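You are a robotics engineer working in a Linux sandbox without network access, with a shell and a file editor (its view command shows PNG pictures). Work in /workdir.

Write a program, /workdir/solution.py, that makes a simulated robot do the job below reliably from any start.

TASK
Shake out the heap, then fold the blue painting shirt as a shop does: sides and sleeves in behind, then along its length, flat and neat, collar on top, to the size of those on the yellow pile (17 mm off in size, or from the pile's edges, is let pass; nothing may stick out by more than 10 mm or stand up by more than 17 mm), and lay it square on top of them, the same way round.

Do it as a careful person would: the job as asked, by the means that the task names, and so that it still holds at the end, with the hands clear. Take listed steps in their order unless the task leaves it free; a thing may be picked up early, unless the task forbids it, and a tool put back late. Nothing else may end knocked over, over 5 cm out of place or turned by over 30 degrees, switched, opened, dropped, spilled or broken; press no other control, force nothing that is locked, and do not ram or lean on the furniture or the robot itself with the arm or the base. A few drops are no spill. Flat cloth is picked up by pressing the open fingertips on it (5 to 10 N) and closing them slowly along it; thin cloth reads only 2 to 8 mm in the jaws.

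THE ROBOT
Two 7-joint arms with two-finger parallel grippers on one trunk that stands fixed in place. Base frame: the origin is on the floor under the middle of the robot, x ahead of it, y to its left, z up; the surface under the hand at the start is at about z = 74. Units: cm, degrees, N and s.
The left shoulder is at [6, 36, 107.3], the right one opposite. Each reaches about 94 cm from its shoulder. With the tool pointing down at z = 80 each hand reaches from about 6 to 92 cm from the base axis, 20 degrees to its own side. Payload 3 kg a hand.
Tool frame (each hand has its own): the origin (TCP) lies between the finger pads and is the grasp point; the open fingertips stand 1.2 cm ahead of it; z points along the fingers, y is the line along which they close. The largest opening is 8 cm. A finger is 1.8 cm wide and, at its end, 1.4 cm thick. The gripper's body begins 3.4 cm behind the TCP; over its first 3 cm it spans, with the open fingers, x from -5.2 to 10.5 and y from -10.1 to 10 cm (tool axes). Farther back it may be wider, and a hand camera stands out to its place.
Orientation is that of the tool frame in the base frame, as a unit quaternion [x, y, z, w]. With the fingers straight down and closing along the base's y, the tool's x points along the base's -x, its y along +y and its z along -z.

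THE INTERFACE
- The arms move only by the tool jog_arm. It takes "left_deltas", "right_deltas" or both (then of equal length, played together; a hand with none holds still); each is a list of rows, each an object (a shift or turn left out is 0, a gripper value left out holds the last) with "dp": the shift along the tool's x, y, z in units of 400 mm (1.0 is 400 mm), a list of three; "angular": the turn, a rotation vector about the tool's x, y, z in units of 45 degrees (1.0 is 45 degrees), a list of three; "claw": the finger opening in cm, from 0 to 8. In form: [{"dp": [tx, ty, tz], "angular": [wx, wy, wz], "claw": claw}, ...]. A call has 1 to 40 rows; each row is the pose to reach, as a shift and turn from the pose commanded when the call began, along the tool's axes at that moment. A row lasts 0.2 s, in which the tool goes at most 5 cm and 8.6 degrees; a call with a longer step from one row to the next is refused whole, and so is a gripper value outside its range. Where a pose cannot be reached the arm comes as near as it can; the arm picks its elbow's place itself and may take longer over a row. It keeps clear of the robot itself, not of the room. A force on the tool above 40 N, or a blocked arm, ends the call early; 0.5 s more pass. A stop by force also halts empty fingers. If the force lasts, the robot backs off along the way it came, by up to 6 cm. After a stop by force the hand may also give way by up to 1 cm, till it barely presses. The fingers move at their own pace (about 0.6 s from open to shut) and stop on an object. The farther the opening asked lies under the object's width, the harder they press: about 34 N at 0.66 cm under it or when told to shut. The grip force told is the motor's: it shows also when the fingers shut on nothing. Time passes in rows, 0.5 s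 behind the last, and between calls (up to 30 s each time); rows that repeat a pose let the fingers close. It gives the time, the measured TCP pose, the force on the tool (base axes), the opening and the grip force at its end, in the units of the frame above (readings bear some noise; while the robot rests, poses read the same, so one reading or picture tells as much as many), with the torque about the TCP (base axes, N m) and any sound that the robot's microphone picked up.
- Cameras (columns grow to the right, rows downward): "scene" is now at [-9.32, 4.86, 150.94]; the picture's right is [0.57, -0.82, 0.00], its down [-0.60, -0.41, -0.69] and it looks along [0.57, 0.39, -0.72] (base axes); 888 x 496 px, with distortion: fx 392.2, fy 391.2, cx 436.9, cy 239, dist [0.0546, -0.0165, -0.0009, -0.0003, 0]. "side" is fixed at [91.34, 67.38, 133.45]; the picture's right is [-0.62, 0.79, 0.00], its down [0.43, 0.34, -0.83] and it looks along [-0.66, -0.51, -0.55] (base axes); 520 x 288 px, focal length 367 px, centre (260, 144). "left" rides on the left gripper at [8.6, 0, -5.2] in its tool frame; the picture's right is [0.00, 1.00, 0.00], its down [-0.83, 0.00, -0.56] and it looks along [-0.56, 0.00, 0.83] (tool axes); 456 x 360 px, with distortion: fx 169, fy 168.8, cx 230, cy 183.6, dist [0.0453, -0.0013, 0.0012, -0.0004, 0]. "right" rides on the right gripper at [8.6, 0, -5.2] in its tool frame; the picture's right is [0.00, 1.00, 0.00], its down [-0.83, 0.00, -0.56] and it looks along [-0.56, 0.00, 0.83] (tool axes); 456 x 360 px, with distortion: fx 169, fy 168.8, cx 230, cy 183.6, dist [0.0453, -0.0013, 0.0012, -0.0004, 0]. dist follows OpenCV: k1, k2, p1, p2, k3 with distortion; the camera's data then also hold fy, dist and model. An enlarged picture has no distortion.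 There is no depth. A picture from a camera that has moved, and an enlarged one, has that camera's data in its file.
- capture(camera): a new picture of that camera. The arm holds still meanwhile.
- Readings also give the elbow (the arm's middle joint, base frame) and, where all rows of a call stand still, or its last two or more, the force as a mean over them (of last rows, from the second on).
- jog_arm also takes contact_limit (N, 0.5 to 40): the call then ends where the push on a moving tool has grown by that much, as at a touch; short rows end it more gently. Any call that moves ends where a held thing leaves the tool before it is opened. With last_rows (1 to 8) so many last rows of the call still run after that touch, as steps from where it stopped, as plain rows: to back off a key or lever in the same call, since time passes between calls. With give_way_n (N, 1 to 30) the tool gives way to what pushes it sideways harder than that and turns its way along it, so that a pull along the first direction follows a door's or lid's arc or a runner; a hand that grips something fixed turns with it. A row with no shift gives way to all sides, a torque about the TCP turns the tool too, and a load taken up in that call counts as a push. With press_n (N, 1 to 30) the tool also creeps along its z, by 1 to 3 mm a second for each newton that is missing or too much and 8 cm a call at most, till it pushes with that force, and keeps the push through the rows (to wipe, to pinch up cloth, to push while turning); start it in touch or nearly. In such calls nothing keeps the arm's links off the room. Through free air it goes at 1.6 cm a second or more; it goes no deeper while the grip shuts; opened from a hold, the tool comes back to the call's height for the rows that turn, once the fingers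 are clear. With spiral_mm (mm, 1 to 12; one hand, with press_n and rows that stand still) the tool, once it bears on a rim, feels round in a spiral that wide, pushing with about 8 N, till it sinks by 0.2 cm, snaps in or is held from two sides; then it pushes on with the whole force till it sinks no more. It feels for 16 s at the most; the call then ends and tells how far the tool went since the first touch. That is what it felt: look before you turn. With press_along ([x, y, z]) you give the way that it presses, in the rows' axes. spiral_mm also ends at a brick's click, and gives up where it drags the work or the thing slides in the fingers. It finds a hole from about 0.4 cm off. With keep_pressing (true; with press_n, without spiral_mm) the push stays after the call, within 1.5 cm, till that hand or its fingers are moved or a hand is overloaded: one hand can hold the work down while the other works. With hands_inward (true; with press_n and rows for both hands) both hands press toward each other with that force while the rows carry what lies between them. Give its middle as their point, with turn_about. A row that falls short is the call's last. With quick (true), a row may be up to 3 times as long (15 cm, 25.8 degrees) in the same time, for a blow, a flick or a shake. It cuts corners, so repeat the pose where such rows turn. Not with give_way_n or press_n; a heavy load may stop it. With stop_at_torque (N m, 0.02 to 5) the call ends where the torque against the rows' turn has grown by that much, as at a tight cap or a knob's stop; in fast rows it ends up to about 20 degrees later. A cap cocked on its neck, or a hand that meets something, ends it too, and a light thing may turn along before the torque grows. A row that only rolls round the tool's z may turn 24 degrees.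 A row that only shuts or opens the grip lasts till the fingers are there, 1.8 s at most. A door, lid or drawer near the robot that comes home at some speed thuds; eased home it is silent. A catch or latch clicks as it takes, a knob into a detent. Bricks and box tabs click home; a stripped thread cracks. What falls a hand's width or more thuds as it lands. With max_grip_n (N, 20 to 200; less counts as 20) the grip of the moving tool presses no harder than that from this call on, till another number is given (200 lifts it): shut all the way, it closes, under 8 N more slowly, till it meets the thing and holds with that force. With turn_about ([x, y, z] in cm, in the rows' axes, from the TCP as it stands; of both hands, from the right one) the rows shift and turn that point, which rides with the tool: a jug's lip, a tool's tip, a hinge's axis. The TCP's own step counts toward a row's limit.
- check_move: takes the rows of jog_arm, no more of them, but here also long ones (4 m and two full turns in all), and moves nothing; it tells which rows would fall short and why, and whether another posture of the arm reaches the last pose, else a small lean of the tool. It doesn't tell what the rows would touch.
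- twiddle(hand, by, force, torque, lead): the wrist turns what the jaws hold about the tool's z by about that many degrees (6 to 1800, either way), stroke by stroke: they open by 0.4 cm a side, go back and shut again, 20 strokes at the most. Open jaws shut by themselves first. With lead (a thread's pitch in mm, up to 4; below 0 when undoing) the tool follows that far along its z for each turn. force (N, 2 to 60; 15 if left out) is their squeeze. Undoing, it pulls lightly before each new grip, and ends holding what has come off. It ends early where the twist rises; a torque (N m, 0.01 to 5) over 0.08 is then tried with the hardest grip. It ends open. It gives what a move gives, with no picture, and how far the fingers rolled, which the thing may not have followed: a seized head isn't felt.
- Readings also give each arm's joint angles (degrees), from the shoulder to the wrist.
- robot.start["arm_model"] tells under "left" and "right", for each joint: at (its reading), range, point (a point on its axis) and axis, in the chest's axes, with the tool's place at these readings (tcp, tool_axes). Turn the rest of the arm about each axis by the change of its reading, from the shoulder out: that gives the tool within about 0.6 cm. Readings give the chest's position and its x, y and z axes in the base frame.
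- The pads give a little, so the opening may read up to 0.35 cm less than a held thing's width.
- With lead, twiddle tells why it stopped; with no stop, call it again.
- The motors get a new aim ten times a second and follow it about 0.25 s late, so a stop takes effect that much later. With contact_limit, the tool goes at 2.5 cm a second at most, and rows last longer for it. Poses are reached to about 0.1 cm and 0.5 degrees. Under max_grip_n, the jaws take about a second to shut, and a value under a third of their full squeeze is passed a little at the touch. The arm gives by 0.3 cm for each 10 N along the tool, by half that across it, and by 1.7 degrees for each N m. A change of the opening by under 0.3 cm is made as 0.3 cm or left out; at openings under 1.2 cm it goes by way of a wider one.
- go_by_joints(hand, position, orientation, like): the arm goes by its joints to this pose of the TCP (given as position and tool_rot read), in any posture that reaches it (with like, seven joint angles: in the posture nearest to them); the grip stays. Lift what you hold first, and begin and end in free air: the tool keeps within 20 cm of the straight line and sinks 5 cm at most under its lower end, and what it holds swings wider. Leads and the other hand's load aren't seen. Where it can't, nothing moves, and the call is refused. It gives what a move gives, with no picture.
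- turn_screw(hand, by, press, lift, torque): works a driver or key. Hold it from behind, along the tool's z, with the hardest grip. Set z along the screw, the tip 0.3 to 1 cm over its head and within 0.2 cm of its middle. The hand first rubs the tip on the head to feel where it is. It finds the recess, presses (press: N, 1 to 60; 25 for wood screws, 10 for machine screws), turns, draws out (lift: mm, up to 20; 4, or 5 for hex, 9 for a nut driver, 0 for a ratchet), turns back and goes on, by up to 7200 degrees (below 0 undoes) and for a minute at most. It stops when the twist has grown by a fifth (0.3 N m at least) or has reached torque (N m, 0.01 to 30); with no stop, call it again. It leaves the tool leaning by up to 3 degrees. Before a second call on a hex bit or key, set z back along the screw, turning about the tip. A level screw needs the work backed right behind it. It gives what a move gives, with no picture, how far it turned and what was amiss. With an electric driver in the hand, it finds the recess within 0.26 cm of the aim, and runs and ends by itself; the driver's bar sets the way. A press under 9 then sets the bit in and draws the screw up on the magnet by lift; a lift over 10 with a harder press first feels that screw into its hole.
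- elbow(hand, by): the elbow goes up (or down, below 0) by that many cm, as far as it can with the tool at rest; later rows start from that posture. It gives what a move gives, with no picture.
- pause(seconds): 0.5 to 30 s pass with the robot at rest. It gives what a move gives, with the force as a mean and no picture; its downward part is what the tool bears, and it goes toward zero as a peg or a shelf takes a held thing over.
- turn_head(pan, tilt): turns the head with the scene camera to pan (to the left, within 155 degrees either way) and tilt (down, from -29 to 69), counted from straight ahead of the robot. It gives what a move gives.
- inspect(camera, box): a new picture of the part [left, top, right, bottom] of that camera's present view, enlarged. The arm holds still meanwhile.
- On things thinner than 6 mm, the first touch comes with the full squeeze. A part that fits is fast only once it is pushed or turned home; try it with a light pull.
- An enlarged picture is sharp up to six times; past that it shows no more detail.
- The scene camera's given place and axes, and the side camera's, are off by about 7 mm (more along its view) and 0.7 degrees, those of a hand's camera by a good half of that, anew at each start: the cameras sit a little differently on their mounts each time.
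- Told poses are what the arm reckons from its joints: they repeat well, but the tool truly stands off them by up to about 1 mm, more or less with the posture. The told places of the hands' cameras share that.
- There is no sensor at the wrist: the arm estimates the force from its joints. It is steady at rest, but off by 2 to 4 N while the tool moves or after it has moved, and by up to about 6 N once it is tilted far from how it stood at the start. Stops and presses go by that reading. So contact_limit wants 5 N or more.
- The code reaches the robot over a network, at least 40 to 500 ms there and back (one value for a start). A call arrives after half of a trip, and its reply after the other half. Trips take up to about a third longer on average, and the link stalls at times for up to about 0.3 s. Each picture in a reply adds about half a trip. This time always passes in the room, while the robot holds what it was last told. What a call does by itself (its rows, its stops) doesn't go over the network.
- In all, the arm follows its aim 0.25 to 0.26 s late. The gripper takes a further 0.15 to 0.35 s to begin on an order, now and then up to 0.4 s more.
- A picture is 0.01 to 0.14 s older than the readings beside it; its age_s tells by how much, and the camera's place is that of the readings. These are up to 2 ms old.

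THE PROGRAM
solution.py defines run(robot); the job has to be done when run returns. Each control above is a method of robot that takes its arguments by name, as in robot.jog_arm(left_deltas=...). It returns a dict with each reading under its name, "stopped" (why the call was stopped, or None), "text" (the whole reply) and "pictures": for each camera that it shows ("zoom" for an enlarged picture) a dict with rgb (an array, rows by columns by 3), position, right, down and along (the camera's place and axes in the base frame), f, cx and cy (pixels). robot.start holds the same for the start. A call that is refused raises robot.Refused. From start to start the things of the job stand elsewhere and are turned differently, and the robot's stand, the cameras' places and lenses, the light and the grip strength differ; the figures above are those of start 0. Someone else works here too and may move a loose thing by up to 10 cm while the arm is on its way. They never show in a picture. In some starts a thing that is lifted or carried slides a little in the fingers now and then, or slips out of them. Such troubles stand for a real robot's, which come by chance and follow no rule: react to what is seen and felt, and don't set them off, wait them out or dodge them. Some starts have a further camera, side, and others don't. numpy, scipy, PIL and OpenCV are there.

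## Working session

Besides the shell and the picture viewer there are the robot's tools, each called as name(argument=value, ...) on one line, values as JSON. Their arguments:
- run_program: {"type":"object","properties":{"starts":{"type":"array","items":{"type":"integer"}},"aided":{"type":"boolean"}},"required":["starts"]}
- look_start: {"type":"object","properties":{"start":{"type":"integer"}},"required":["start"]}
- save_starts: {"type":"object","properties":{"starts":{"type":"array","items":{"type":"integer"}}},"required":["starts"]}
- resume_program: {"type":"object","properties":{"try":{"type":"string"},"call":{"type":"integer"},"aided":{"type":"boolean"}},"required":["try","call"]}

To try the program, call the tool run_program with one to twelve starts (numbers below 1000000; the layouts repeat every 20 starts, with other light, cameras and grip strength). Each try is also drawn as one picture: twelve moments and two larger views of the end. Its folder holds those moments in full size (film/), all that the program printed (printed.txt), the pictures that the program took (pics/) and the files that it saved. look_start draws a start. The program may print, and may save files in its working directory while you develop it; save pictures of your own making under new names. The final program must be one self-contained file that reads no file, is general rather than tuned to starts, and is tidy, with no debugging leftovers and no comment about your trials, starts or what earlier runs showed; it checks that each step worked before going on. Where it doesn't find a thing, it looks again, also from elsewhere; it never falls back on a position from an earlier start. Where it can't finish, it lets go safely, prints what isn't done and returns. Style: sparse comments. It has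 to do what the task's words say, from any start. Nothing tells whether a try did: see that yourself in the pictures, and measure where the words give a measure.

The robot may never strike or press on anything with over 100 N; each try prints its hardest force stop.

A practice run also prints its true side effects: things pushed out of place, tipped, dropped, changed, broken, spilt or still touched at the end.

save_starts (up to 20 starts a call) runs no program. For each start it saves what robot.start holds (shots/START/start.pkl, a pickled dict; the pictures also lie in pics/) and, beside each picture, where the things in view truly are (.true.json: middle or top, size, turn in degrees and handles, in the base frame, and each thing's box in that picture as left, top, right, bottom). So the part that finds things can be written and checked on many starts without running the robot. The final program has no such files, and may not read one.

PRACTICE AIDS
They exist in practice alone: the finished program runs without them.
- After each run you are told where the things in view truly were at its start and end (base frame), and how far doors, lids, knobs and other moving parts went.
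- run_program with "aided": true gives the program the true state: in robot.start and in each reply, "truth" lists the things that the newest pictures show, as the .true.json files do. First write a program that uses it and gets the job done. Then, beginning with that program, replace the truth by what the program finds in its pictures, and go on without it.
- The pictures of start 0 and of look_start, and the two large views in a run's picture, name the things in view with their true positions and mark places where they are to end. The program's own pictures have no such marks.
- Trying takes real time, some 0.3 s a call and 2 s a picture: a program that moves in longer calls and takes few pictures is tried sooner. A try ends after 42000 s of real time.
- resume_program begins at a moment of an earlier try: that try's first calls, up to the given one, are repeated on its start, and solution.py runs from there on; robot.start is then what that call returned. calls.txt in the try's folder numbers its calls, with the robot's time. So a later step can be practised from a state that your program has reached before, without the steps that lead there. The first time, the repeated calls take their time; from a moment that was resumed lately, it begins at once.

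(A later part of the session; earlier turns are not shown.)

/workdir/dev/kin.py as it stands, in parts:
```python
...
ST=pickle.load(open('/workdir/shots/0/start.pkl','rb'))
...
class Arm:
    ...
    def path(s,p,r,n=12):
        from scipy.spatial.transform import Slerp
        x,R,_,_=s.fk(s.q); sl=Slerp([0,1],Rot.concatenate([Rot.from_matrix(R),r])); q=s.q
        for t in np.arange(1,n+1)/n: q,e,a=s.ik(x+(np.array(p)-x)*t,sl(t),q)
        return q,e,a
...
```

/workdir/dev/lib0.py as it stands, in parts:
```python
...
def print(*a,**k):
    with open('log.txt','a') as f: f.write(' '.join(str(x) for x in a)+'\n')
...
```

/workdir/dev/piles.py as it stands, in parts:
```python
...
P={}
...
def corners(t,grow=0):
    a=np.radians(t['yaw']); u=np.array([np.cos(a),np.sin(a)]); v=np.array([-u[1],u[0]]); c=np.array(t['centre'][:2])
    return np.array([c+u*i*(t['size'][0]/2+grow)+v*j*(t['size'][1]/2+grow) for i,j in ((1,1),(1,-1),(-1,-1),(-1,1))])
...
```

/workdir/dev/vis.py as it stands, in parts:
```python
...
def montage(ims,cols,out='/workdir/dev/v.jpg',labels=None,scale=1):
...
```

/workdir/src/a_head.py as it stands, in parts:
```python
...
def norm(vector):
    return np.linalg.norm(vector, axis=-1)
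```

View /workdir/dev/v1.jpg

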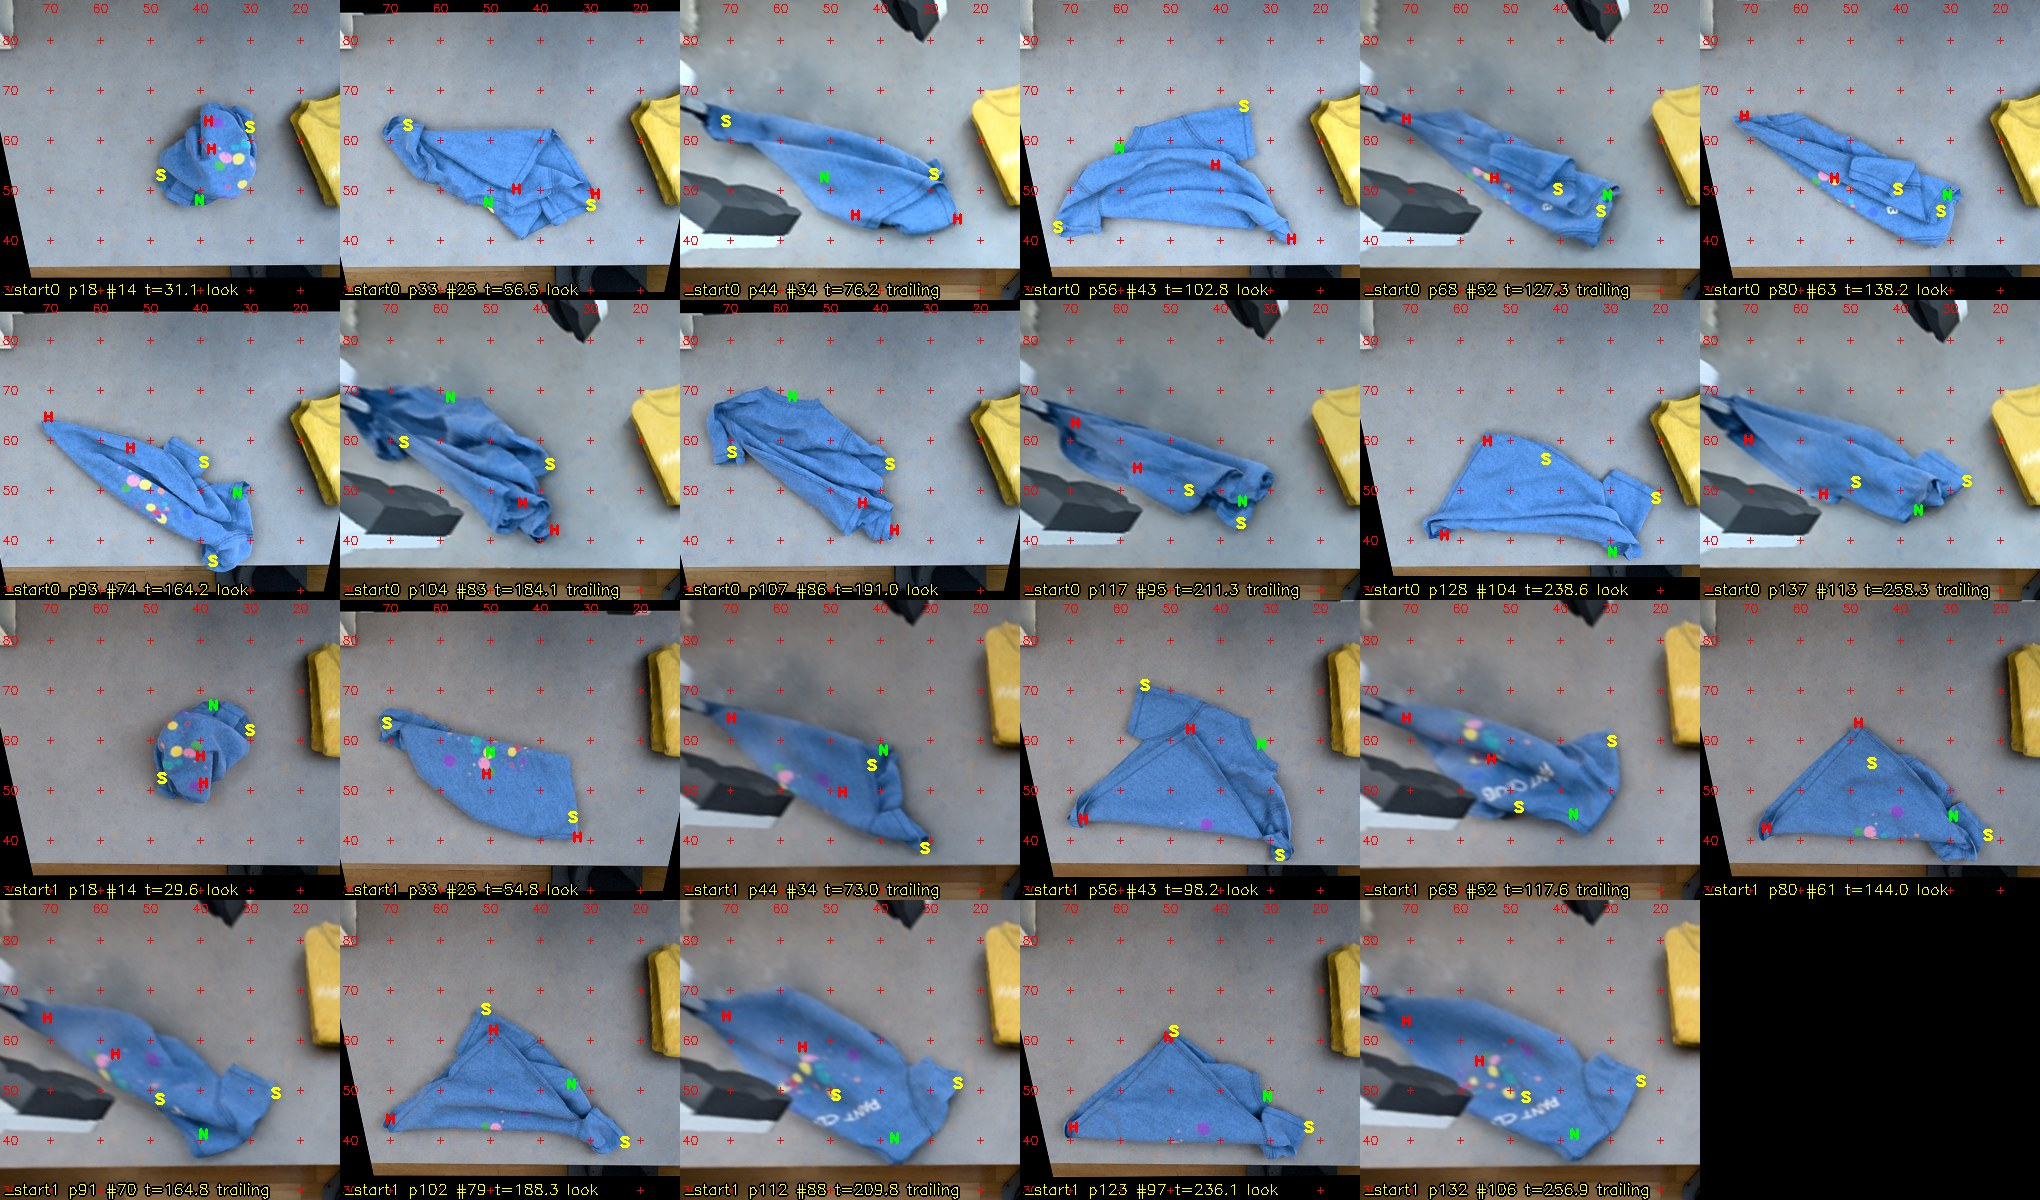

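View /workdir/dev/v.jpg

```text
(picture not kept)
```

```bash
cd /workdir/src; grep -n -B3 -A2 CHECK ../runs/023_start4/printed.txt | cut -c1-330 | head -30; python3 - <<'E'
import sys; sys.path.insert(0,'/workdir/dev')
from piles import P, corners
import numpy as np
for k in range(20): print(k, np.round(P[k]['centre'][:2],1), round(P[k]['yaw']+90), np.round(corners(P[k])[np.argsort(-corners(P[k])[:,1])[:2]]).tolist())
E
sed -n 1,60p ../runs/023_start1/printed.txt | cut -c1-200
```

```text
0 [59.2 10.1] 23 [[66.0, 23.0], [45.0, 14.0]]
1 [68.3  8.8] 4 [[79.0, 19.0], [56.0, 17.0]]
2 [56.6  4. ] -31 [[52.0, 18.0], [71.0, 6.0]]
3 [64.2  7.7] -2 [[53.0, 18.0], [76.0, 17.0]]
4 [51.2  3.4] 3 [[62.0, 13.0], [39.0, 12.0]]
5 [63.9  7.5] 3 [[75.0, 18.0], [52.0, 16.0]]
6 [51.2  1.7] -11 [[42.0, 13.0], [64.0, 9.0]]
7 [61.8 -0.9] 6 [[72.0, 10.0], [49.0, 7.0]]
8 [58.3  9.6] -17 [[50.0, 22.0], [72.0, 15.0]]
9 [68.7  7.2] -16 [[60.0, 19.0], [82.0, 13.0]]
10 [62.6  5.8] 5 [[73.0, 16.0], [50.0, 14.0]]
11 [64.4  0.3] 3 [[75.0, 10.0], [52.0, 9.0]]
12 [51.5  1.3] -7 [[41.0, 12.0], [64.0, 9.0]]
13 [66.2  7.1] -27 [[60.0, 21.0], [81.0, 10.0]]
14 [62.4  2.3] -1 [[51.0, 12.0], [74.0, 12.0]]
15 [63.7  7.3] 13 [[73.0, 19.0], [50.0, 14.0]]
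16 [57.8  6.7] -3 [[47.0, 17.0], [70.0, 16.0]]
17 [62.8  8.9] 23 [[70.0, 22.0], [49.0, 13.0]]
18 [61.  8.] -11 [[52.0, 19.0], [74.0, 15.0]]
19 [64.8  0.6] -11 [[55.0, 12.0], [78.0, 8.0]]
#1 t=1.2 r=3 turn_head | l [38.4,45.7,101.3] w8.01 F[0,0,0] q[2,1,54] | r [62.8,1.8,111.0] w8.01 F[0,0,0] q[6,-2,76] 
#2 t=6.0 r=17 survey/look | l [48.0,42.8,111.6] w8.01 F[0,0,2] q[-24,-16,51] | r [60.4,-23.4,102.2] w8.01 F[1,2,2] q[-1,0,55] 
#3 t=7.7 r=24 survey/look | l [50.6,42.0,114.3] w8.01 F[-2,0,1] q[-30,-20,50] | r [60.1,-28.0,100.0] w8.01 F[3,0,2] q[-3,0,52] 
  #4 inspect left survey/look
     truth corners=[[47.6,40.4,75.1],[62.4,28.9,74.8],[67.9,38.5,74.3],[57.0,49.1,74.9]] own_corners=[[51.3,39.5,74.2],[56.8,40.1,74.1],[62.0,30.1,74.1],[52.4,47.8,74.1]] neck=[67.0,37.6,74.4] top_z=8
#5 t=12.5 r=37 survey/look | l [60.0,42.0,114.3] w8.01 F[0,-1,1] q[-20,0,83] | r [60.0,-28.0,100.1] w8.01 F[0,1,-1] q[-3,0,52] 
#6 t=14.5 r=44 survey/look | l [63.4,42.0,114.2] w8.01 F[-2,1,0] q[-23,4,99] | r [60.0,-28.0,100.0] w8.01 F[0,0,1] q[-3,1,51] 
  #7 inspect left survey/look
     truth corners=[[47.6,40.4,75.1],[62.4,28.9,74.8],[67.9,38.5,74.3],[57.0,49.1,74.9]] own_corners=[[51.3,39.5,74.2],[56.8,40.1,74.1],[62.0,30.1,74.1],[52.4,47.8,74.1]] neck=[67.0,37.6,74.4] top_z=8
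  #8 capture left survey/see_pile/search
     truth corners=[[47.6,40.4,75.1],[62.4,28.9,74.8],[67.9,38.5,74.3],[57.0,49.1,74.9]] own_corners=[[51.3,39.5,74.2],[56.8,40.1,74.1],[62.0,30.1,74.1],[52.4,47.8,74.1]] neck=[67.0,37.6,74.4] top_z=8
#9 t=18.7 r=57 survey/see_pile/look | l [71.1,11.6,102.4] w8.01 F[-2,0,0] q[-13,14,98] | r [59.9,-28.0,100.0] w8.01 F[0,0,1] q[-3,1,51] 
  #10 inspect left survey/see_pile/look
     truth corners=[[47.6,40.4,75.1],[62.4,28.9,74.8],[67.9,38.5,74.3],[57.0,49.1,74.9]] own_corners=[[51.3,39.5,74.2],[56.8,40.1,74.1],[62.0,30.1,74.1],[52.4,47.8,74.1]] neck=[67.0,37.6,74.4] top_z=8
#11 t=20.4 r=62 survey/see_pile/feel_height | l [68.1,8.8,85.3] w2.97 F[-1,0,1] q[-15,13,46] | r [59.9,-28.0,100.0] w8.01 F[-1,1,1] q[-3,1,51] 
#12 t=25.3 r=76 survey/see_pile/feel_height | l [68.1,8.7,79.3] w2.97 F[0,0,2] q[-13,14,41] | r [60.0,-28.0,100.0] w8.01 F[0,0,-1] q[-3,1,51] stopped in row 22 (left hand): the force on the tool chang
#13 t=29.6 r=91 see_shirt/look | l [66.4,41.9,114.4] w8.01 F[-1,0,1] q[-26,7,102] | r [60.0,-28.0,100.0] w8.01 F[1,-2,-1] q[-3,0,51] 
  #14 inspect left see_shirt/look
     truth corners=[[47.6,40.4,75.1],[62.4,28.9,74.8],[67.9,38.5,74.3],[57.0,49.1,74.9]] own_corners=[[51.3,39.5,74.2],[56.8,40.1,74.1],[62.0,30.1,74.1],[52.4,47.8,74.1]] neck=[67.0,37.6,74.4] top_z=8
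   area 291 collar None loose (np.float64(15.7), [6.7, 7.2], [66.0, 43.0], 29)
#16 t=32.7 r=118 shake_out/pick/descend | l [50.5,47.1,77.5] w5.49 F[0,1,1] q[-19,28,17] | r [60.0,-28.0,100.0] w8.01 F[1,0,2] q[-3,0,51] 
#17 t=36.7 r=255 shake_out/pick/pinch | l [50.5,47.0,76.0] w0.18 F[-2,0,6] q[-16,30,15] | r [60.0,-28.0,100.0] w8.01 F[1,1,2] q[-3,0,51] 
#18 t=41.0 r=359 shake_out/trail | l [42.3,23.9,132.2] w0.15 F[0,1,0] q[-7,-11,83] | r [60.0,-28.0,100.0] w8.01 F[0,0,0] q[-3,0,51] 
  #19 snap scene
#20 t=43.5 r=412 shake_out/trail/shake | l [42.4,24.0,132.2] w0.15 F[0,-1,0] q[-8,-11,84] | r [60.0,-28.0,100.0] w8.01 F[1,-1,0] q[-3,0,51] 
#21 t=49.1 r=516 shake_out/trail | l [64.0,71.0,78.3] w0.15 F[-1,0,0] q[-28,32,44] | r [60.0,-28.0,100.0] w8.01 F[2,-2,0] q[-3,0,51] 
  #22 snap scene
#23 t=51.5 r=554 shake_out/release | l [63.9,70.9,86.2] w3.96 F[0,0,0] q[-33,28,50] | r [60.0,-27.9,100.0] w8.01 F[1,-2,2] q[-3,0,51] 
#24 t=54.8 r=561 shake_out/see_shirt/look | l [63.4,47.1,114.3] w7.95 F[-1,-1,0] q[-37,7,99] | r [60.0,-28.0,100.0] w8.01 F[1,-1,-1] q[-3,0,52] 
  #25 inspect left shake_out/see_shirt/look
     truth corners=[[40.3,32.9,75.5],[56.9,34.1,74.8],[66.2,70.1,74.9],[59.7,72.2,75.0]] own_corners=[[53.2,51.0,74.2],[40.6,32.7,74.6],[44.6,33.6,74.1],[63.4,70.8,74.1]] neck=[57.5,50.1,74.2] top_z=7
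#27 t=58.1 r=575 shake_out/pick/descend | l [41.9,33.2,76.9] w5.55 F[-1,1,1] q[-25,-7,26] | r [60.0,-28.1,100.0] w8.01 F[1,0,0] q[-3,0,52] 
#28 t=60.7 r=639 shake_out/pick/pinch | l [41.7,33.4,75.9] w0.18 F[1,0,9] q[-24,-7,24] | r [60.0,-28.1,100.0] w8.01 F[1,0,0] q[-3,0,52] 
#29 t=64.1 r=726 shake_out/trail | l [42.4,24.0,132.2] w0.18 F[0,-1,-1] q[-7,-11,84] | r [60.0,-28.0,100.0] w8.01 F[0,0,2] q[-3,0,52] 
  #30 snap scene
#31 t=66.7 r=775 shake_out/trail/shake | l [42.4,24.0,132.2] w0.18 F[-1,-1,0] q[-8,-11,84] | r [60.0,-28.1,100.0] w8.01 F[1,1,0] q[-3,0,52] 
#32 t=73.0 r=895 shake_out/trail | l [64.0,70.9,78.1] w0.18 F[-1,0,-1] q[-28,32,43] | r [44.7,20.0,100.0] w8.01 F[0,0,2] q[18,-10,62] 
  #33 snap scene
  #34 capture right shake_out/trailing_tip
     truth corners=[[37.6,30.7,75.6],[58.0,36.6,75.2],[66.0,70.8,76.5],[63.0,70.8,75.6]] own_corners=[[49.5,47.8,75.9],[64.3,70.0,76.7],[55.0,41.8,75.8],[38.3,31.1,74.5]] neck=[57.9,39.6,74.6] top_z=7
#36 t=77.9 r=982 shake_out/pick/descend | l [64.0,70.9,78.1] w0.18 F[-1,0,-1] q[-28,32,43] | r [39.8,31.4,76.8] w5.49 F[1,0,0] q[28,-32,54] 
#37 t=80.7 r=1039 shake_out/pick/pinch | l [63.9,70.9,78.1] w0.18 F[-1,0,0] q[-28,32,43] | r [39.8,31.5,75.7] w0.30 F[1,0,7] q[28,-32,54] 
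#38 t=85.5 r=1140 shake_out/lay_diagonal | l [57.2,65.6,117.2] w0.18 F[0,-1,0] q[-43,5,78] | r [52.3,22.9,117.2] w0.30 F[0,0,0] q[16,-8,74] 
#39 t=88.2 r=1186 shake_out/lay_diagonal/shake | l [57.1,65.6,117.2] w0.18 F[0,-1,0] q[-44,5,78] | r [52.3,22.9,117.2] w0.30 F[1,-1,3] q[16,-8,74] 
#40 t=92.2 r=1261 shake_out/lay_diagonal | l [43.0,69.6,77.2] w0.18 F[0,0,1] q[-28,39,24] | r [38.6,26.8,77.3] w0.27 F[0,0,1] q[8,-18,24] 
#41 t=94.6 r=1313 shake_out/lay_diagonal/release | l [42.9,69.6,85.3] w3.96 F[-1,0,0] q[-42,26,31] | r [38.5,26.9,85.3] w3.99 F[0,1,2] q[11,-16,31] 
#42 t=98.2 r=1328 see_shirt/look | l [66.5,41.8,114.0] w7.98 F[-1,1,0] q[-36,11,103] | r [59.8,-28.1,100.1] w7.98 F[1,0,-1] q[0,0,52] 
  #43 inspect left see_shirt/look
     truth corners=[[36.2,26.7,75.2],[55.3,28.0,74.2],[71.0,56.2,74.7],[42.8,68.9,75.3]] own_corners=[[62.1,46.1,75.4],[44.1,67.4,76.5],[71.0,55.1,74.8],[36.9,28.2,74.1]] neck=[59.2,32.0,74.3] top_z=7
   area 878 collar None loose (np.float64(2.9), [4.1, 8.2], [60.0, 31.0], -57)
#45 t=101.8 r=1344 shake_out/pick/descend | l [44.6,69.2,76.7] w5.46 F[-1,0,2] q[-29,40,24] | r [59.8,-28.1,100.1] w7.98 F[-1,1,0] q[0,0,52] 
#46 t=104.3 r=1411 shake_out/pick/pinch | l [44.6,69.2,75.9] w0.27 F[-1,0,8] q[-28,41,24] | r [59.8,-28.1,100.1] w7.98 F[-1,1,0] q[0,0,52] 
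#47 t=108.5 r=1513 shake_out/trail | l [42.5,23.9,132.1] w0.24 F[0,-1,0] q[-3,-8,83] | r [59.8,-28.0,100.1] w7.98 F[0,0,1] q[0,0,52] 
  #48 snap scene
#49 t=111.3 r=1566 shake_out/trail/shake | l [42.5,23.9,132.2] w0.24 F[0,-2,1] q[-4,-9,83] | r [59.8,-28.0,100.1] w7.98 F[0,-1,1] q[0,0,52] 
#50 t=117.6 r=1671 shake_out/trail | l [64.0,71.0,78.2] w0.24 F[0,0,0] q[-25,28,43] | r [44.5,19.8,99.8] w7.98 F[1,-1,0] q[19,-10,62] 
  #51 snap scene
  #52 capture right shake_out/trailing_tip
     truth corners=[[40.5,34.8,74.2],[61.3,29.7,74.4],[65.4,71.0,78.3],[62.0,71.0,77.3]] own_corners=[[56.2,53.9,74.1],[64.3,71.0,78.8],[46.6,48.3,74.1],[59.8,29.8,74.1]] neck=[45.1,37.6,74.2] top_z=7
#54 t=122.8 r=1783 shake_out/pick/descend | l [63.9,71.0,78.2] w0.24 F[-1,0,0] q[-25,28,43] | r [50.1,29.8,76.8] w5.49 F[1,-1,0] q[26,-34,62] 
```

```bash
cd /workdir/dev; cat kin.py; cat vis.py | head -50; head -c 1500 ../shots/0/pics/*scene.true.json
```

```text
import numpy as np, pickle
from scipy.spatial.transform import Rotation as Rot
ST=pickle.load(open('/workdir/shots/0/start.pkl','rb'))
def rodr(a,t):
    K=np.array([[0,-a[2],a[1]],[a[2],0,-a[0]],[-a[1],a[0],0]]);return np.eye(3)+np.sin(t)*K+(1-np.cos(t))*K@K
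class Arm:
    def __init__(s,h,st=ST):
        m=st['arm_model'][h]; c=np.array(st['chest position'])
        s.at=np.radians(m['at']); s.rng=np.radians(m['range']); s.pt=np.array(m['point'])+c
        s.ax=np.array(m['axis']); s.ax/=np.linalg.norm(s.ax,axis=1)[:,None]
        s.tcp=np.array(m['tcp'])+c; s.R=Rot.from_matrix(np.array(m['tool_axes']).T).as_matrix(); s.q=s.at.copy()
    def fk(s,q):
        R=np.eye(3);t=np.zeros(3);P=[];A=[]
        for i in range(7):
            P.append(R@s.pt[i]+t);A.append(R@s.ax[i])
            Ri=rodr(s.ax[i],q[i]-s.at[i]); t=t+R@(s.pt[i]-Ri@s.pt[i]); R=R@Ri
        return R@s.tcp+t,R@s.R,np.array(P),np.array(A)
    def ik(s,p,r,q=None,it=40):
        q=(s.q if q is None else q).copy(); Rm=r.as_matrix()
        for k in range(it):
            x,R,P,A=s.fk(q)
            e=np.r_[(p-x),30*Rot.from_matrix(Rm@R.T).as_rotvec()]
            if np.abs(e).max()<.02 and k>1: break
            J=np.vstack([np.cross(A,x-P).T,30*A.T])
            Ji=J.T@np.linalg.inv(J@J.T+(2+e@e)*np.eye(6)); Jn=np.linalg.pinv(J)
            mid=s.rng.mean(1);half=(s.rng[:,1]-s.rng[:,0])/2
            g=-((q-mid)/half)**5*.15; g[2]-=.03*q[2]
            d=Ji@e+(np.eye(7)-Jn@J)@g*(k<it-10)
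            q=np.clip(q+d*min(1,.2/max(np.abs(d).max(),1e-9)),s.rng[:,0],s.rng[:,1])
        x,R,P,A=s.fk(q)
        return q,np.linalg.norm(p-x),np.degrees(Rot.from_matrix(Rm@R.T).magnitude())
    def path(s,p,r,n=12):
        from scipy.spatial.transform import Slerp
        x,R,_,_=s.fk(s.q); sl=Slerp([0,1],Rot.concatenate([Rot.from_matrix(R),r])); q=s.q
        for t in np.arange(1,n+1)/n: q,e,a=s.ik(x+(np.array(p)-x)*t,sl(t),q)
        return q,e,a
if __name__=='__main__':
    from lib0 import ori
    R=Arm('right')
    for z in (75.2,80,100,120,135,140):
        out=[]
        for tilt in (0,15,30,45,60,75,90):
            best=0
            for rad in np.arange(95,50,-1):
                a=np.radians(55); p=np.array([6+rad*np.cos(a),-36+rad*np.sin(a),z])
                q,e,an=R.path(p,ori(55,tilt,55),4)
                if e<.2 and an<.5: best=rad;break
            out.append(int(best))
        print(z,out)
import numpy as np, cv2, pickle, json
from PIL import Image
def project(pic, P):
    d = np.asarray(P,float)-np.asarray(pic['position'])
    z = d@np.asarray(pic['along']); zz=np.maximum(z,1e-3)
    x = d@np.asarray(pic['right'])/zz; y = d@np.asarray(pic['down'])/zz
    if 'dist' in pic:
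        k1,k2,p1,p2,k3 = pic['dist']; r2=np.minimum(x*x+y*y,6)
        g=1+k1*r2+k2*r2**2+k3*r2**3
        x,y = x*g+2*p1*x*y+p2*(r2+2*x*x), y*g+p1*(r2+2*y*y)+2*p2*x*y
    u=pic['f']*x+pic['cx']; v=pic.get('fy',pic['f'])*y+pic['cy']
    return np.stack([np.where(z>0,u,-9),np.where(z>0,v,-9)],-1)
def ortho(pic,z=74,x0=15,x1=100,y0=-30,y1=110,s=8,grid=True):
    X,Y=np.meshgrid(x1-np.arange((x1-x0)*s)/s,y1-np.arange((y1-y0)*s)/s,indexing='ij')
    uv=project(pic,np.stack([X,Y,np.full_like(X,z)],-1)).astype(np.float32)
    im=cv2.remap(np.ascontiguousarray(pic['rgb']),uv[...,0],uv[...,1],cv2.INTER_CUBIC)
    if grid:
        for x in range(-(-x0//10)*10,x1,10):
            for y in range(-(-y0//10)*10,y1,10):
                cv2.drawMarker(im,(int((y1-y)*s),int((x1-x)*s)),(255,0,0),cv2.MARKER_CROSS,7,1)
            cv2.putText(im,str(x),(2,int((x1-x)*s)+4),0,.4,(255,0,0))
        for y in range(-(-y0//10)*10,y1,10): cv2.putText(im,str(y),(int((y1-y)*s)-8,12),0,.4,(255,0,0))
    return im
def load(path):
    if path.endswith('.pkl'): return pickle.load(open(path,'rb'))['pic']
    p=json.load(open(path[:-4]+'.json')); p['rgb']=np.array(Image.open(path).convert('RGB')); return p
def montage(ims,cols,out='/workdir/dev/v.jpg',labels=None,scale=1):
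    ims=[cv2.resize(np.ascontiguousarray(i),None,fx=scale,fy=scale,interpolation=cv2.INTER_AREA) if scale!=1 else np.ascontiguousarray(i).copy() for i in ims]
    w=max(i.shape[1] for i in ims);h=max(i.shape[0] for i in ims)
    M=np.zeros((h*((len(ims)+cols-1)//cols),w*cols,3),np.uint8)
    for k,i in enumerate(ims):
        if labels: cv2.putText(i,str(labels[k]),(4,i.shape[0]-6),0,.5,(0,0,0),3);cv2.putText(i,str(labels[k]),(4,i.shape[0]-6),0,.5,(255,255,0),1)
        M[k//cols*h:k//cols*h+i.shape[0],k%cols*w:k%cols*w+i.shape[1]]=i
    Image.fromarray(M).save(out,quality=88)
{"time_s": 0.0, "things": [{"name": "blue painting shirt", "centre": [56.6, 37.7, 77.0], "corners": [[47.1, 39.5, 74.3], [58.0, 28.9, 74.9], [67.4, 37.6, 75.1], [52.6, 49.1, 74.8]], "top_z": 83.8, "own_corners": [[63.7, 38.5, 74.2], [58.2, 37.9, 74.1], [53.0, 47.9, 74.1], [62.6, 30.2, 74.1]], "lies_open": 0.2, "neck": [48.0, 40.4, 74.4], "box": [433, 214, 519, 267]}, {"name": "folded yellow painting shirt", "centre": [59.2, 10.1, 77.1], "size": [18.9, 22.9, 2.1], "yaw": -67.0, "tilt": 0, "foot_top_z": [76.1, 78.2], "box": [545, 243, 627, 322]}, {"name": "folded yellow painting shirt", "centre": [60.0, 10.8, 75.0], "size": [18.9, 22.9, 2.1], "yaw": -70.0, "tilt": 0, "foot_top_z": [73.8, 76.2], "box": [541, 248, 619, 326]}, {"name": "orange paint pan", "centre": [54.0, -19.5, 74.7], "size": [2.0, 3.2, 1.5], "yaw": -89.0, "tilt": 0, "foot_top_z": [74.0, 75.5], "box": [708, 356, 725, 377]}]}
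```

```bash
cd /workdir/src; grep -h -n -B4 CHECK ../runs/023_*/printed.txt | grep -v truth | cut -c1-330 | head -20; grep -h -B1 'Starting' ../runs/023_*/printed.txt | cut -c1-200; python3 - <<'E'
import sys; sys.path.insert(0,'/workdir/dev')
from kin import *
print(ST['arm_model']['left'])
E
```

```text
56-#50 t=127.3 r=1731 shake_out/trail | l [63.6,71.1,78.3] w0.36 F[0,-2,0] q[-34,39,45] | r [44.3,19.8,100.1] w7.98 F[0,1,1] q[7,-3,61] 
57-  #51 snap scene
58-  #52 capture right shake_out/trailing_tip
60:  #53 CHECK shake_out/pick/descend: right hand would fall short: row 2, 3 (row 2: the arm would meet the other arm; short by 8.3 cm and 31.0 degrees; another posture of the arm reaches the last pose)
61:  #54 CHECK shake_out/pick/descend: right hand would fall short: row 2, 3 (row 2: the arm would meet the other arm; short by 8.3 cm and 22.0 degrees; another posture of the arm reaches the last pose)
62:  #55 CHECK shake_out/pick/descend: right hand would fall short: row 2, 3, 4 (row 2: the arm would meet the other arm; short by 1.2 cm and 6.0 degrees; another posture of the arm reaches the last pose)
63:  #56 CHECK shake_out/pick/descend: right hand would fall short: row 1, 2, 3 (row 1: the arm would meet the other arm; short by 8.4 cm and 12.0 degrees; another posture of the arm reaches the last pose)
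64:  #57 CHECK shake_out/pick/descend: right hand would fall short: row 2, 3, 4 (row 2: the arm would meet the other arm; short by 1.2 cm and 7.0 degrees; another posture of the arm reaches the last pose)
65:  #58 CHECK shake_out/pick/descend: right hand would fall short: row 1, 2, 3 (row 1: the arm would meet the other arm; short by 8.4 cm and 0.0 degrees; another posture of the arm reaches the last pose)
66:  #59 CHECK shake_out/pick/descend: right hand would fall short: row 3, 4, 5 (row 3: the arm would meet the other arm; short by 3.0 cm and 22.0 degrees; another posture of the arm reaches the last pose)
  #59 CHECK shake_out/pick/descend: right hand would fall short: row 3, 4, 5 (row 3: the arm would meet the other arm; short by 3.0 cm and 22.0 degrees; another posture of the arm reaches the last pos
Starting again, as the hands cannot reach the next grip.
--
#28 t=59.2 r=655 shake_out/pick/pinch | l [48.3,30.7,76.0] w0.00 F[-2,0,1] q[-12,25,11] | r [60.0,-28.0,100.0] w7.99 F[2,0,-1] q[-15,1,51] 
Starting again, as the left hand has no hold of the cloth.
--
#37 t=83.6 r=1038 shake_out/pick/pinch | l [63.9,70.8,78.1] w0.24 F[0,4,0] q[-22,25,42] | r [39.7,30.4,75.4] w0.00 F[-1,-3,7] q[21,-24,50] 
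Starting again, as the right hand has no hold of the cloth.
--
#91 t=198.2 r=2765 shake_out/pick/pinch | l [63.7,70.8,78.1] w0.33 F[1,2,-1] q[-19,21,41] | r [38.4,36.6,75.4] w0.00 F[-1,-4,7] q[33,-28,60] 
Starting again, as the right hand has no hold of the cloth.
--
#98 t=217.8 r=2952 shake_out/pick/pinch | l [64.2,70.4,75.7] w0.00 F[3,2,5] q[-14,18,38] | r [60.2,-27.8,100.2] w8.01 F[-2,-1,0] q[17,-2,52] 
Starting again, as the left hand has no hold of the cloth.
--
#104 t=230.8 r=3071 shake_out/pick/pinch | l [63.6,70.2,75.7] w0.00 F[-1,2,6] q[-14,17,38] | r [59.9,-27.9,100.0] w8.01 F[0,-2,-1] q[17,-2,51] 
Starting again, as the left hand has no hold of the cloth.
--
#110 t=242.8 r=3184 shake_out/pick/pinch | l [63.8,70.0,75.7] w0.00 F[0,2,7] q[-12,15,37] | r [60.0,-28.0,100.0] w8.01 F[-1,-2,0] q[17,-2,51] 
Starting again, as the left hand has no hold of the cloth.
--
#116 t=255.1 r=3319 shake_out/pick/pinch | l [63.4,69.8,75.7] w0.00 F[1,1,8] q[-10,13,36] | r [60.0,-28.0,100.0] w8.01 F[0,-2,0] q[17,-2,52] 
Starting again, as the left hand has no hold of the cloth.
{'at': [-14.41, -23.12, -2.72, 139.08, -1.13, 64.04, -16.35], 'range': [[-164.0, 164.0], [-99.0, 99.0], [-164.0, 164.0], [6.0, 174.0], [-164.0, 164.0], [-33.0, 179.0], [-209.0, 119.0]], 'point': [[6.0, 36.0, 0.0], [6.0, 36.0, 0.0], [-6.02, 32.91, 29.06], [1.22, 35.18, 32.3], [37.76, 46.1, 22.9], [37.76, 46.1, 22.9], [46.2, 48.58, 12.19]], 'axis': [[0.0, 0.0, -1.0], [-0.2488, 0.9685, 0.0], [0.3803, 0.0977, -0.9197], [-0.2908, 0.9566, -0.0186], [-0.8625, -0.2537, 0.4379], [-0.2825, 0.9593, -0.0008], [0.0, 0.0009, 1.0]], 'slides': [False, False, False, False, False, False, False], 'tcp': [46.2, 48.57, 2.19], 'tool_axes': [[-1.0, -0.0011, 0.0], [-0.0011, 1.0, -0.0009], [0.0, -0.0009, -1.0]]}
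```

```bash
mkdir -p /workdir/dev/sur; cd /workdir/dev/sur; cat > cloth.py <<'E'
"""My own rough cloth model, only for testing the program's logic before spending real tries."""
import numpy as np, mujoco, cv2
from scipy.spatial import Delaunay
def mesh(h=2.6):
    half=[(0,-1.3),(2.4,-1.0),(4.7,0),(5.6,-1.2),(13.3,-4.6),(24.3,-11.7),(18.5,-19.8),(15,-17.4),(15.5,-43.5),(0,-43.5)]
    poly=np.array(half+[(-x,y) for x,y in half[-2:0:-1]],float); B=[]
    for a,b in zip(poly,np.roll(poly,-1,0)):
        n=max(1,round(np.linalg.norm(b-a)/h)); B+=list(np.linspace(a,b,n+1)[:-1])
    B=np.array(B); P32=poly.astype(np.float32); d=lambda p:cv2.pointPolygonTest(P32,(float(p[0]),float(p[1])),True)
    I=[(x+(j%2)*h/2,y) for j,y in enumerate(np.arange(-43.5,0,h*.87)) for x in np.arange(-12,13)*h]
    V=np.vstack([B,[p for p in I if d(p)>.55*h]]); T=Delaunay(V).simplices
    ar=lambda t:((V[t[1]]-V[t[0]])[0]*(V[t[2]]-V[t[0]])[1]-(V[t[1]]-V[t[0]])[1]*(V[t[2]]-V[t[0]])[0])/2
    T=np.array([t if ar(t)>0 else t[::-1] for t in T if d(V[t].mean(0))>.1 and abs(ar(t))>.1])
    return V,T
class Cloth:
    def __init__(s,h=2.6,selfc='auto',young=3e4,dt=.004,r=.0018):
        s.V,s.T=mesh(h); s.n=n=len(s.V)
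        pts=' '.join('%f %f 0'%tuple(p/100) for p in s.V); el=' '.join(map(str,s.T.ravel()))
        eq=''.join(f'<connect body1="c_{i}" body2="m{k}" anchor="0 0 0" active="false" solref="0.01 1" solimp=".99 .999 .001"/>' for k in range(2) for i in range(n))
        xml=f'''<mujoco><option timestep="{dt}" solver="CG" iterations="25" tolerance="1e-5" integrator="Euler" jacobian="sparse"/><size memory="200M"/>
<worldbody><geom type="box" size=".5 1.2 .1" pos=".848 0 .64" friction=".6"/>
<geom name="pile" type="box" size=".114 .094 .021" pos=".6 .05 .761" friction=".6"/>
<body name="m0" mocap="true"/><body name="m1" mocap="true"/>
<flexcomp name="c" type="direct" dim="2" radius="{r}" mass="0.08" point="{pts}" element="{el}">
<edge equality="true" solref="0.008 1" solimp=".98 .99 .001"/><elasticity young="{young}" poisson="0" thickness="0.002" elastic2d="bend"/>
<contact selfcollide="{selfc}" internal="false" condim="3" friction=".5" solref="0.008 1" solimp=".95 .99 .0005"/></flexcomp></worldbody><equality>{eq}</equality></mujoco>'''
        s.m=mujoco.MjModel.from_xml_string(xml); s.m.dof_damping[:]=.08/n*1.5; s.d=mujoco.MjData(s.m)
        s.eq0=int(np.nonzero(s.m.eq_type==mujoco.mjtEq.mjEQ_CONNECT)[0][0]); s.rest=np.c_[s.V/100,np.zeros(n)]
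        s.held=[[],[]]
    @property
    def x(s): return (s.rest+s.d.qpos.reshape(-1,3))*100
    def put(s,x): s.d.qpos[:]=(x/100-s.rest).ravel(); s.d.qvel[:]=0
    def grab(s,k,ids,local):
        for i,l in zip(ids,local):
            e=s.eq0+k*s.n+i; s.m.eq_data[e,:3]=0; s.m.eq_data[e,3:6]=l/100; s.d.eq_active[e]=1
        s.held[k]=list(ids)
    def drop(s,k): s.d.eq_active[s.eq0+k*s.n:s.eq0+(k+1)*s.n]=0; s.held[k]=[]
    def go(s,t,goal={}):
        n=max(1,round(t/s.m.opt.timestep)); p0=s.d.mocap_pos.copy(); q0=s.d.mocap_quat.copy()
        for j in range(n):
            f=(j+1)/n
            for k,(p,q) in goal.items():
                s.d.mocap_pos[k]=p0[k]+(p/100-p0[k])*f
                if q is not None: q=q*np.sign(q@q0[k]+1e-9); w=q0[k]+(q-q0[k])*f; s.d.mocap_quat[k]=w/np.linalg.norm(w)
            mujoco.mj_step(s.m,s.d)
    def top(s,sc=5):
        x=s.x; im=np.full((60*sc,68*sc,3),160,np.uint8); uv=np.c_[(80-x[:,1])*sc,(88-x[:,0])*sc]
        N=np.cross(x[s.T[:,1]]-x[s.T[:,0]],x[s.T[:,2]]-x[s.T[:,0]]); N/=np.linalg.norm(N,axis=1)[:,None]
        for t in np.argsort(x[s.T][:,:,2].mean(1)):
            c=np.array((75,125,195) if N[t,2]>0 else (60,100,170))*(.6+.4*abs(N[t,2])); cv2.fillConvexPoly(im,(uv[s.T[t]]*16).astype(np.int32),c.tolist(),cv2.LINE_AA,4)
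        for p,n,c in (((-15.5,-43.5),'H',(255,0,0)),((15.5,-43.5),'H',(255,0,0)),((-24.3,-11.7),'S',(255,255,0)),((24.3,-11.7),'S',(255,255,0)),((0,-1.3),'N',(0,255,0))):
            q=uv[s.near(p)]; cv2.putText(im,n,(int(q[0])-4,int(q[1])+4),0,.45,c,2)
        return im
    def near(s,p): return np.argmin(np.linalg.norm(s.V-p,axis=1))
if __name__=='__main__':
    import time,sys; sys.path.insert(0,'/workdir/dev'); from vis import montage
    ims=[]
    for selfc,young in (('none',3e4),('auto',3e4),('auto',3e3)):
        c=Cloth(selfc=selfc,young=young); print(c.n); t=time.time()
        c.put(np.c_[c.V[:,1]+85,c.V[:,0]+48,np.full(c.n,74.2)]); i=c.near((24.3,-11.7)); c.d.mocap_pos[0]=c.x[i]/100; c.grab(0,[i],[np.zeros(3)])
        c.go(2.5,{0:(np.array([58,73,131]),None)}); c.go(1); c.go(3.5,{0:(np.array([42,24,77]),None)}); c.drop(0); c.go(.6); ims.append(c.top()); print(selfc,time.time()-t,c.d.ncon)
        for k,p in enumerate(((24.3,-11.7),(-15.5,-43.5))): i=c.near(p); c.d.mocap_pos[k]=c.x[i]/100; c.grab(k,[i],[np.zeros(3)])
        c.go(2.5,{0:(np.array([68,22,116]),None),1:(np.array([85,69,116]),None)}); c.go(1); c.go(3,{0:(np.array([38,26,76]),None),1:(np.array([38,76,76]),None)}); c.drop(0); c.drop(1); c.go(.6); ims.append(c.top()); print(time.time()-t,c.d.ncon)
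    montage(ims,6)
E
timeout 500 python3 cloth.py
```

```text
265
none 1.6115171909332275 0
3.053065061569214 0
265
auto 3.723421812057495 0
7.098814010620117 0
265
auto 3.3455584049224854 0
6.747684478759766 0WARNING: Nan, Inf or huge value in QACC at DOF 35. The simulation is unstable. Time = 0.3800.

WARNING: Nan, Inf or huge value in QACC at DOF 35. The simulation is unstable. Time = 0.1680.
```

```bash
cd /workdir/dev/sur; sed -i "s/(('none',3e4),('auto',3e4),('auto',3e3))/(('none',1e3),('auto',1e3),('auto',2e2))/" cloth.py; sed -i "s/print(c.n);/print(c.n,c.m.geom_contype,c.m.flex_contype);/" cloth.py; timeout 500 python3 cloth.py
```

```text
265 [1 1] [1]
none 1.619748830795288 0
3.0619683265686035 0
265 [1 1] [1]
auto 3.076190233230591 0
6.559832572937012 0
265 [1 1] [1]
auto 3.468358278274536 0
6.563249588012695 0WARNING: Nan, Inf or huge value in QACC at DOF 31. The simulation is unstable. Time = 0.2200.

WARNING: Nan, Inf or huge value in QACC at DOF 33. The simulation is unstable. Time = 0.1720.
```

View /workdir/dev/v.jpg

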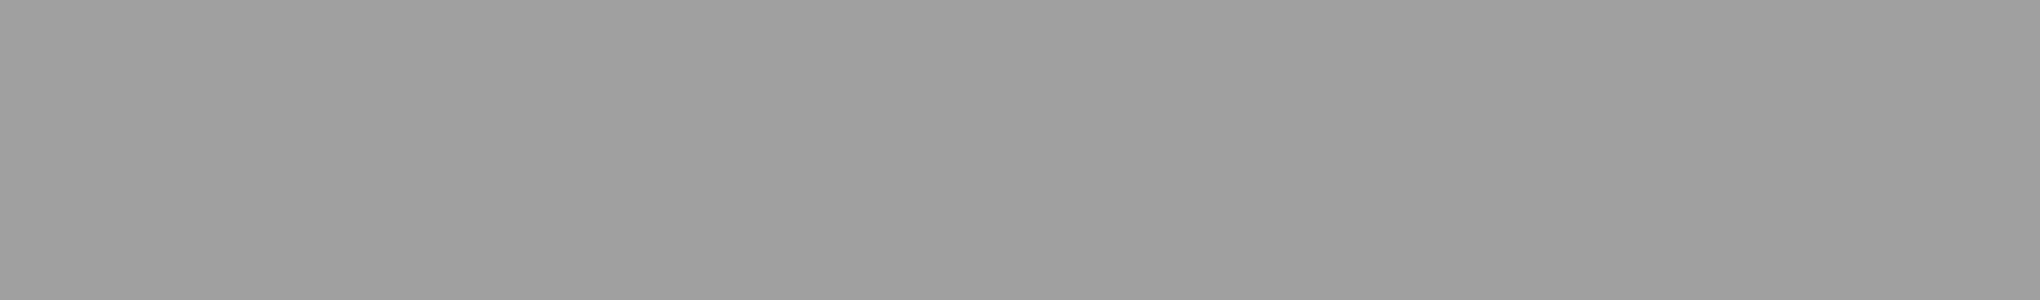

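```bash
cd /workdir/dev/sur; cat > t.py <<'E'
from cloth import *
c=Cloth(selfc='none',young=1e3)
c.put(np.c_[c.V[:,1]+85,c.V[:,0]+48,np.full(c.n,74.2)]); mujoco.mj_forward(c.m,c.d)
print(np.abs(c.d.flexvert_xpos*100-c.x).max(), c.d.ncon, c.m.body_mass[3:6], c.m.dof_invweight0[:3], c.m.flexedge_length0.min())
for k in range(10): c.go(.03); print(c.d.ncon,c.d.nefc,np.abs(c.d.qvel).max(),c.x[:,2].min(),c.x[:,2].max())
E
python3 t.py
```

```text
3.333333334865074e-05 0 [0.00030189 0.00030189 0.00030189] [3312.5 3312.5 3312.5] 0.01484
50 926 0.3068534773334255 73.64904647603223 74.20824674989323
50 926 0.4434446082022018 73.06705595763876 74.50365668344921
50 926 0.2962893963265103 73.08738938348696 74.59943724622461
50 926 0.37621502518919725 73.28435787319479 74.72009648116125
50 926 0.38399346578450144 73.23884874697384 74.63522348019715
50 926 0.27537582228726887 73.04225241826259 74.39282917658441
50 926 0.4163734262104496 73.16862175989623 74.6192283582948
50 926 0.42865465854853585 73.20416615537741 74.39634388343102
50 926 0.4304822375453349 73.19873007174127 74.30212142830027
50 926 0.35959063847922995 73.08017128884417 74.33529624862669
```

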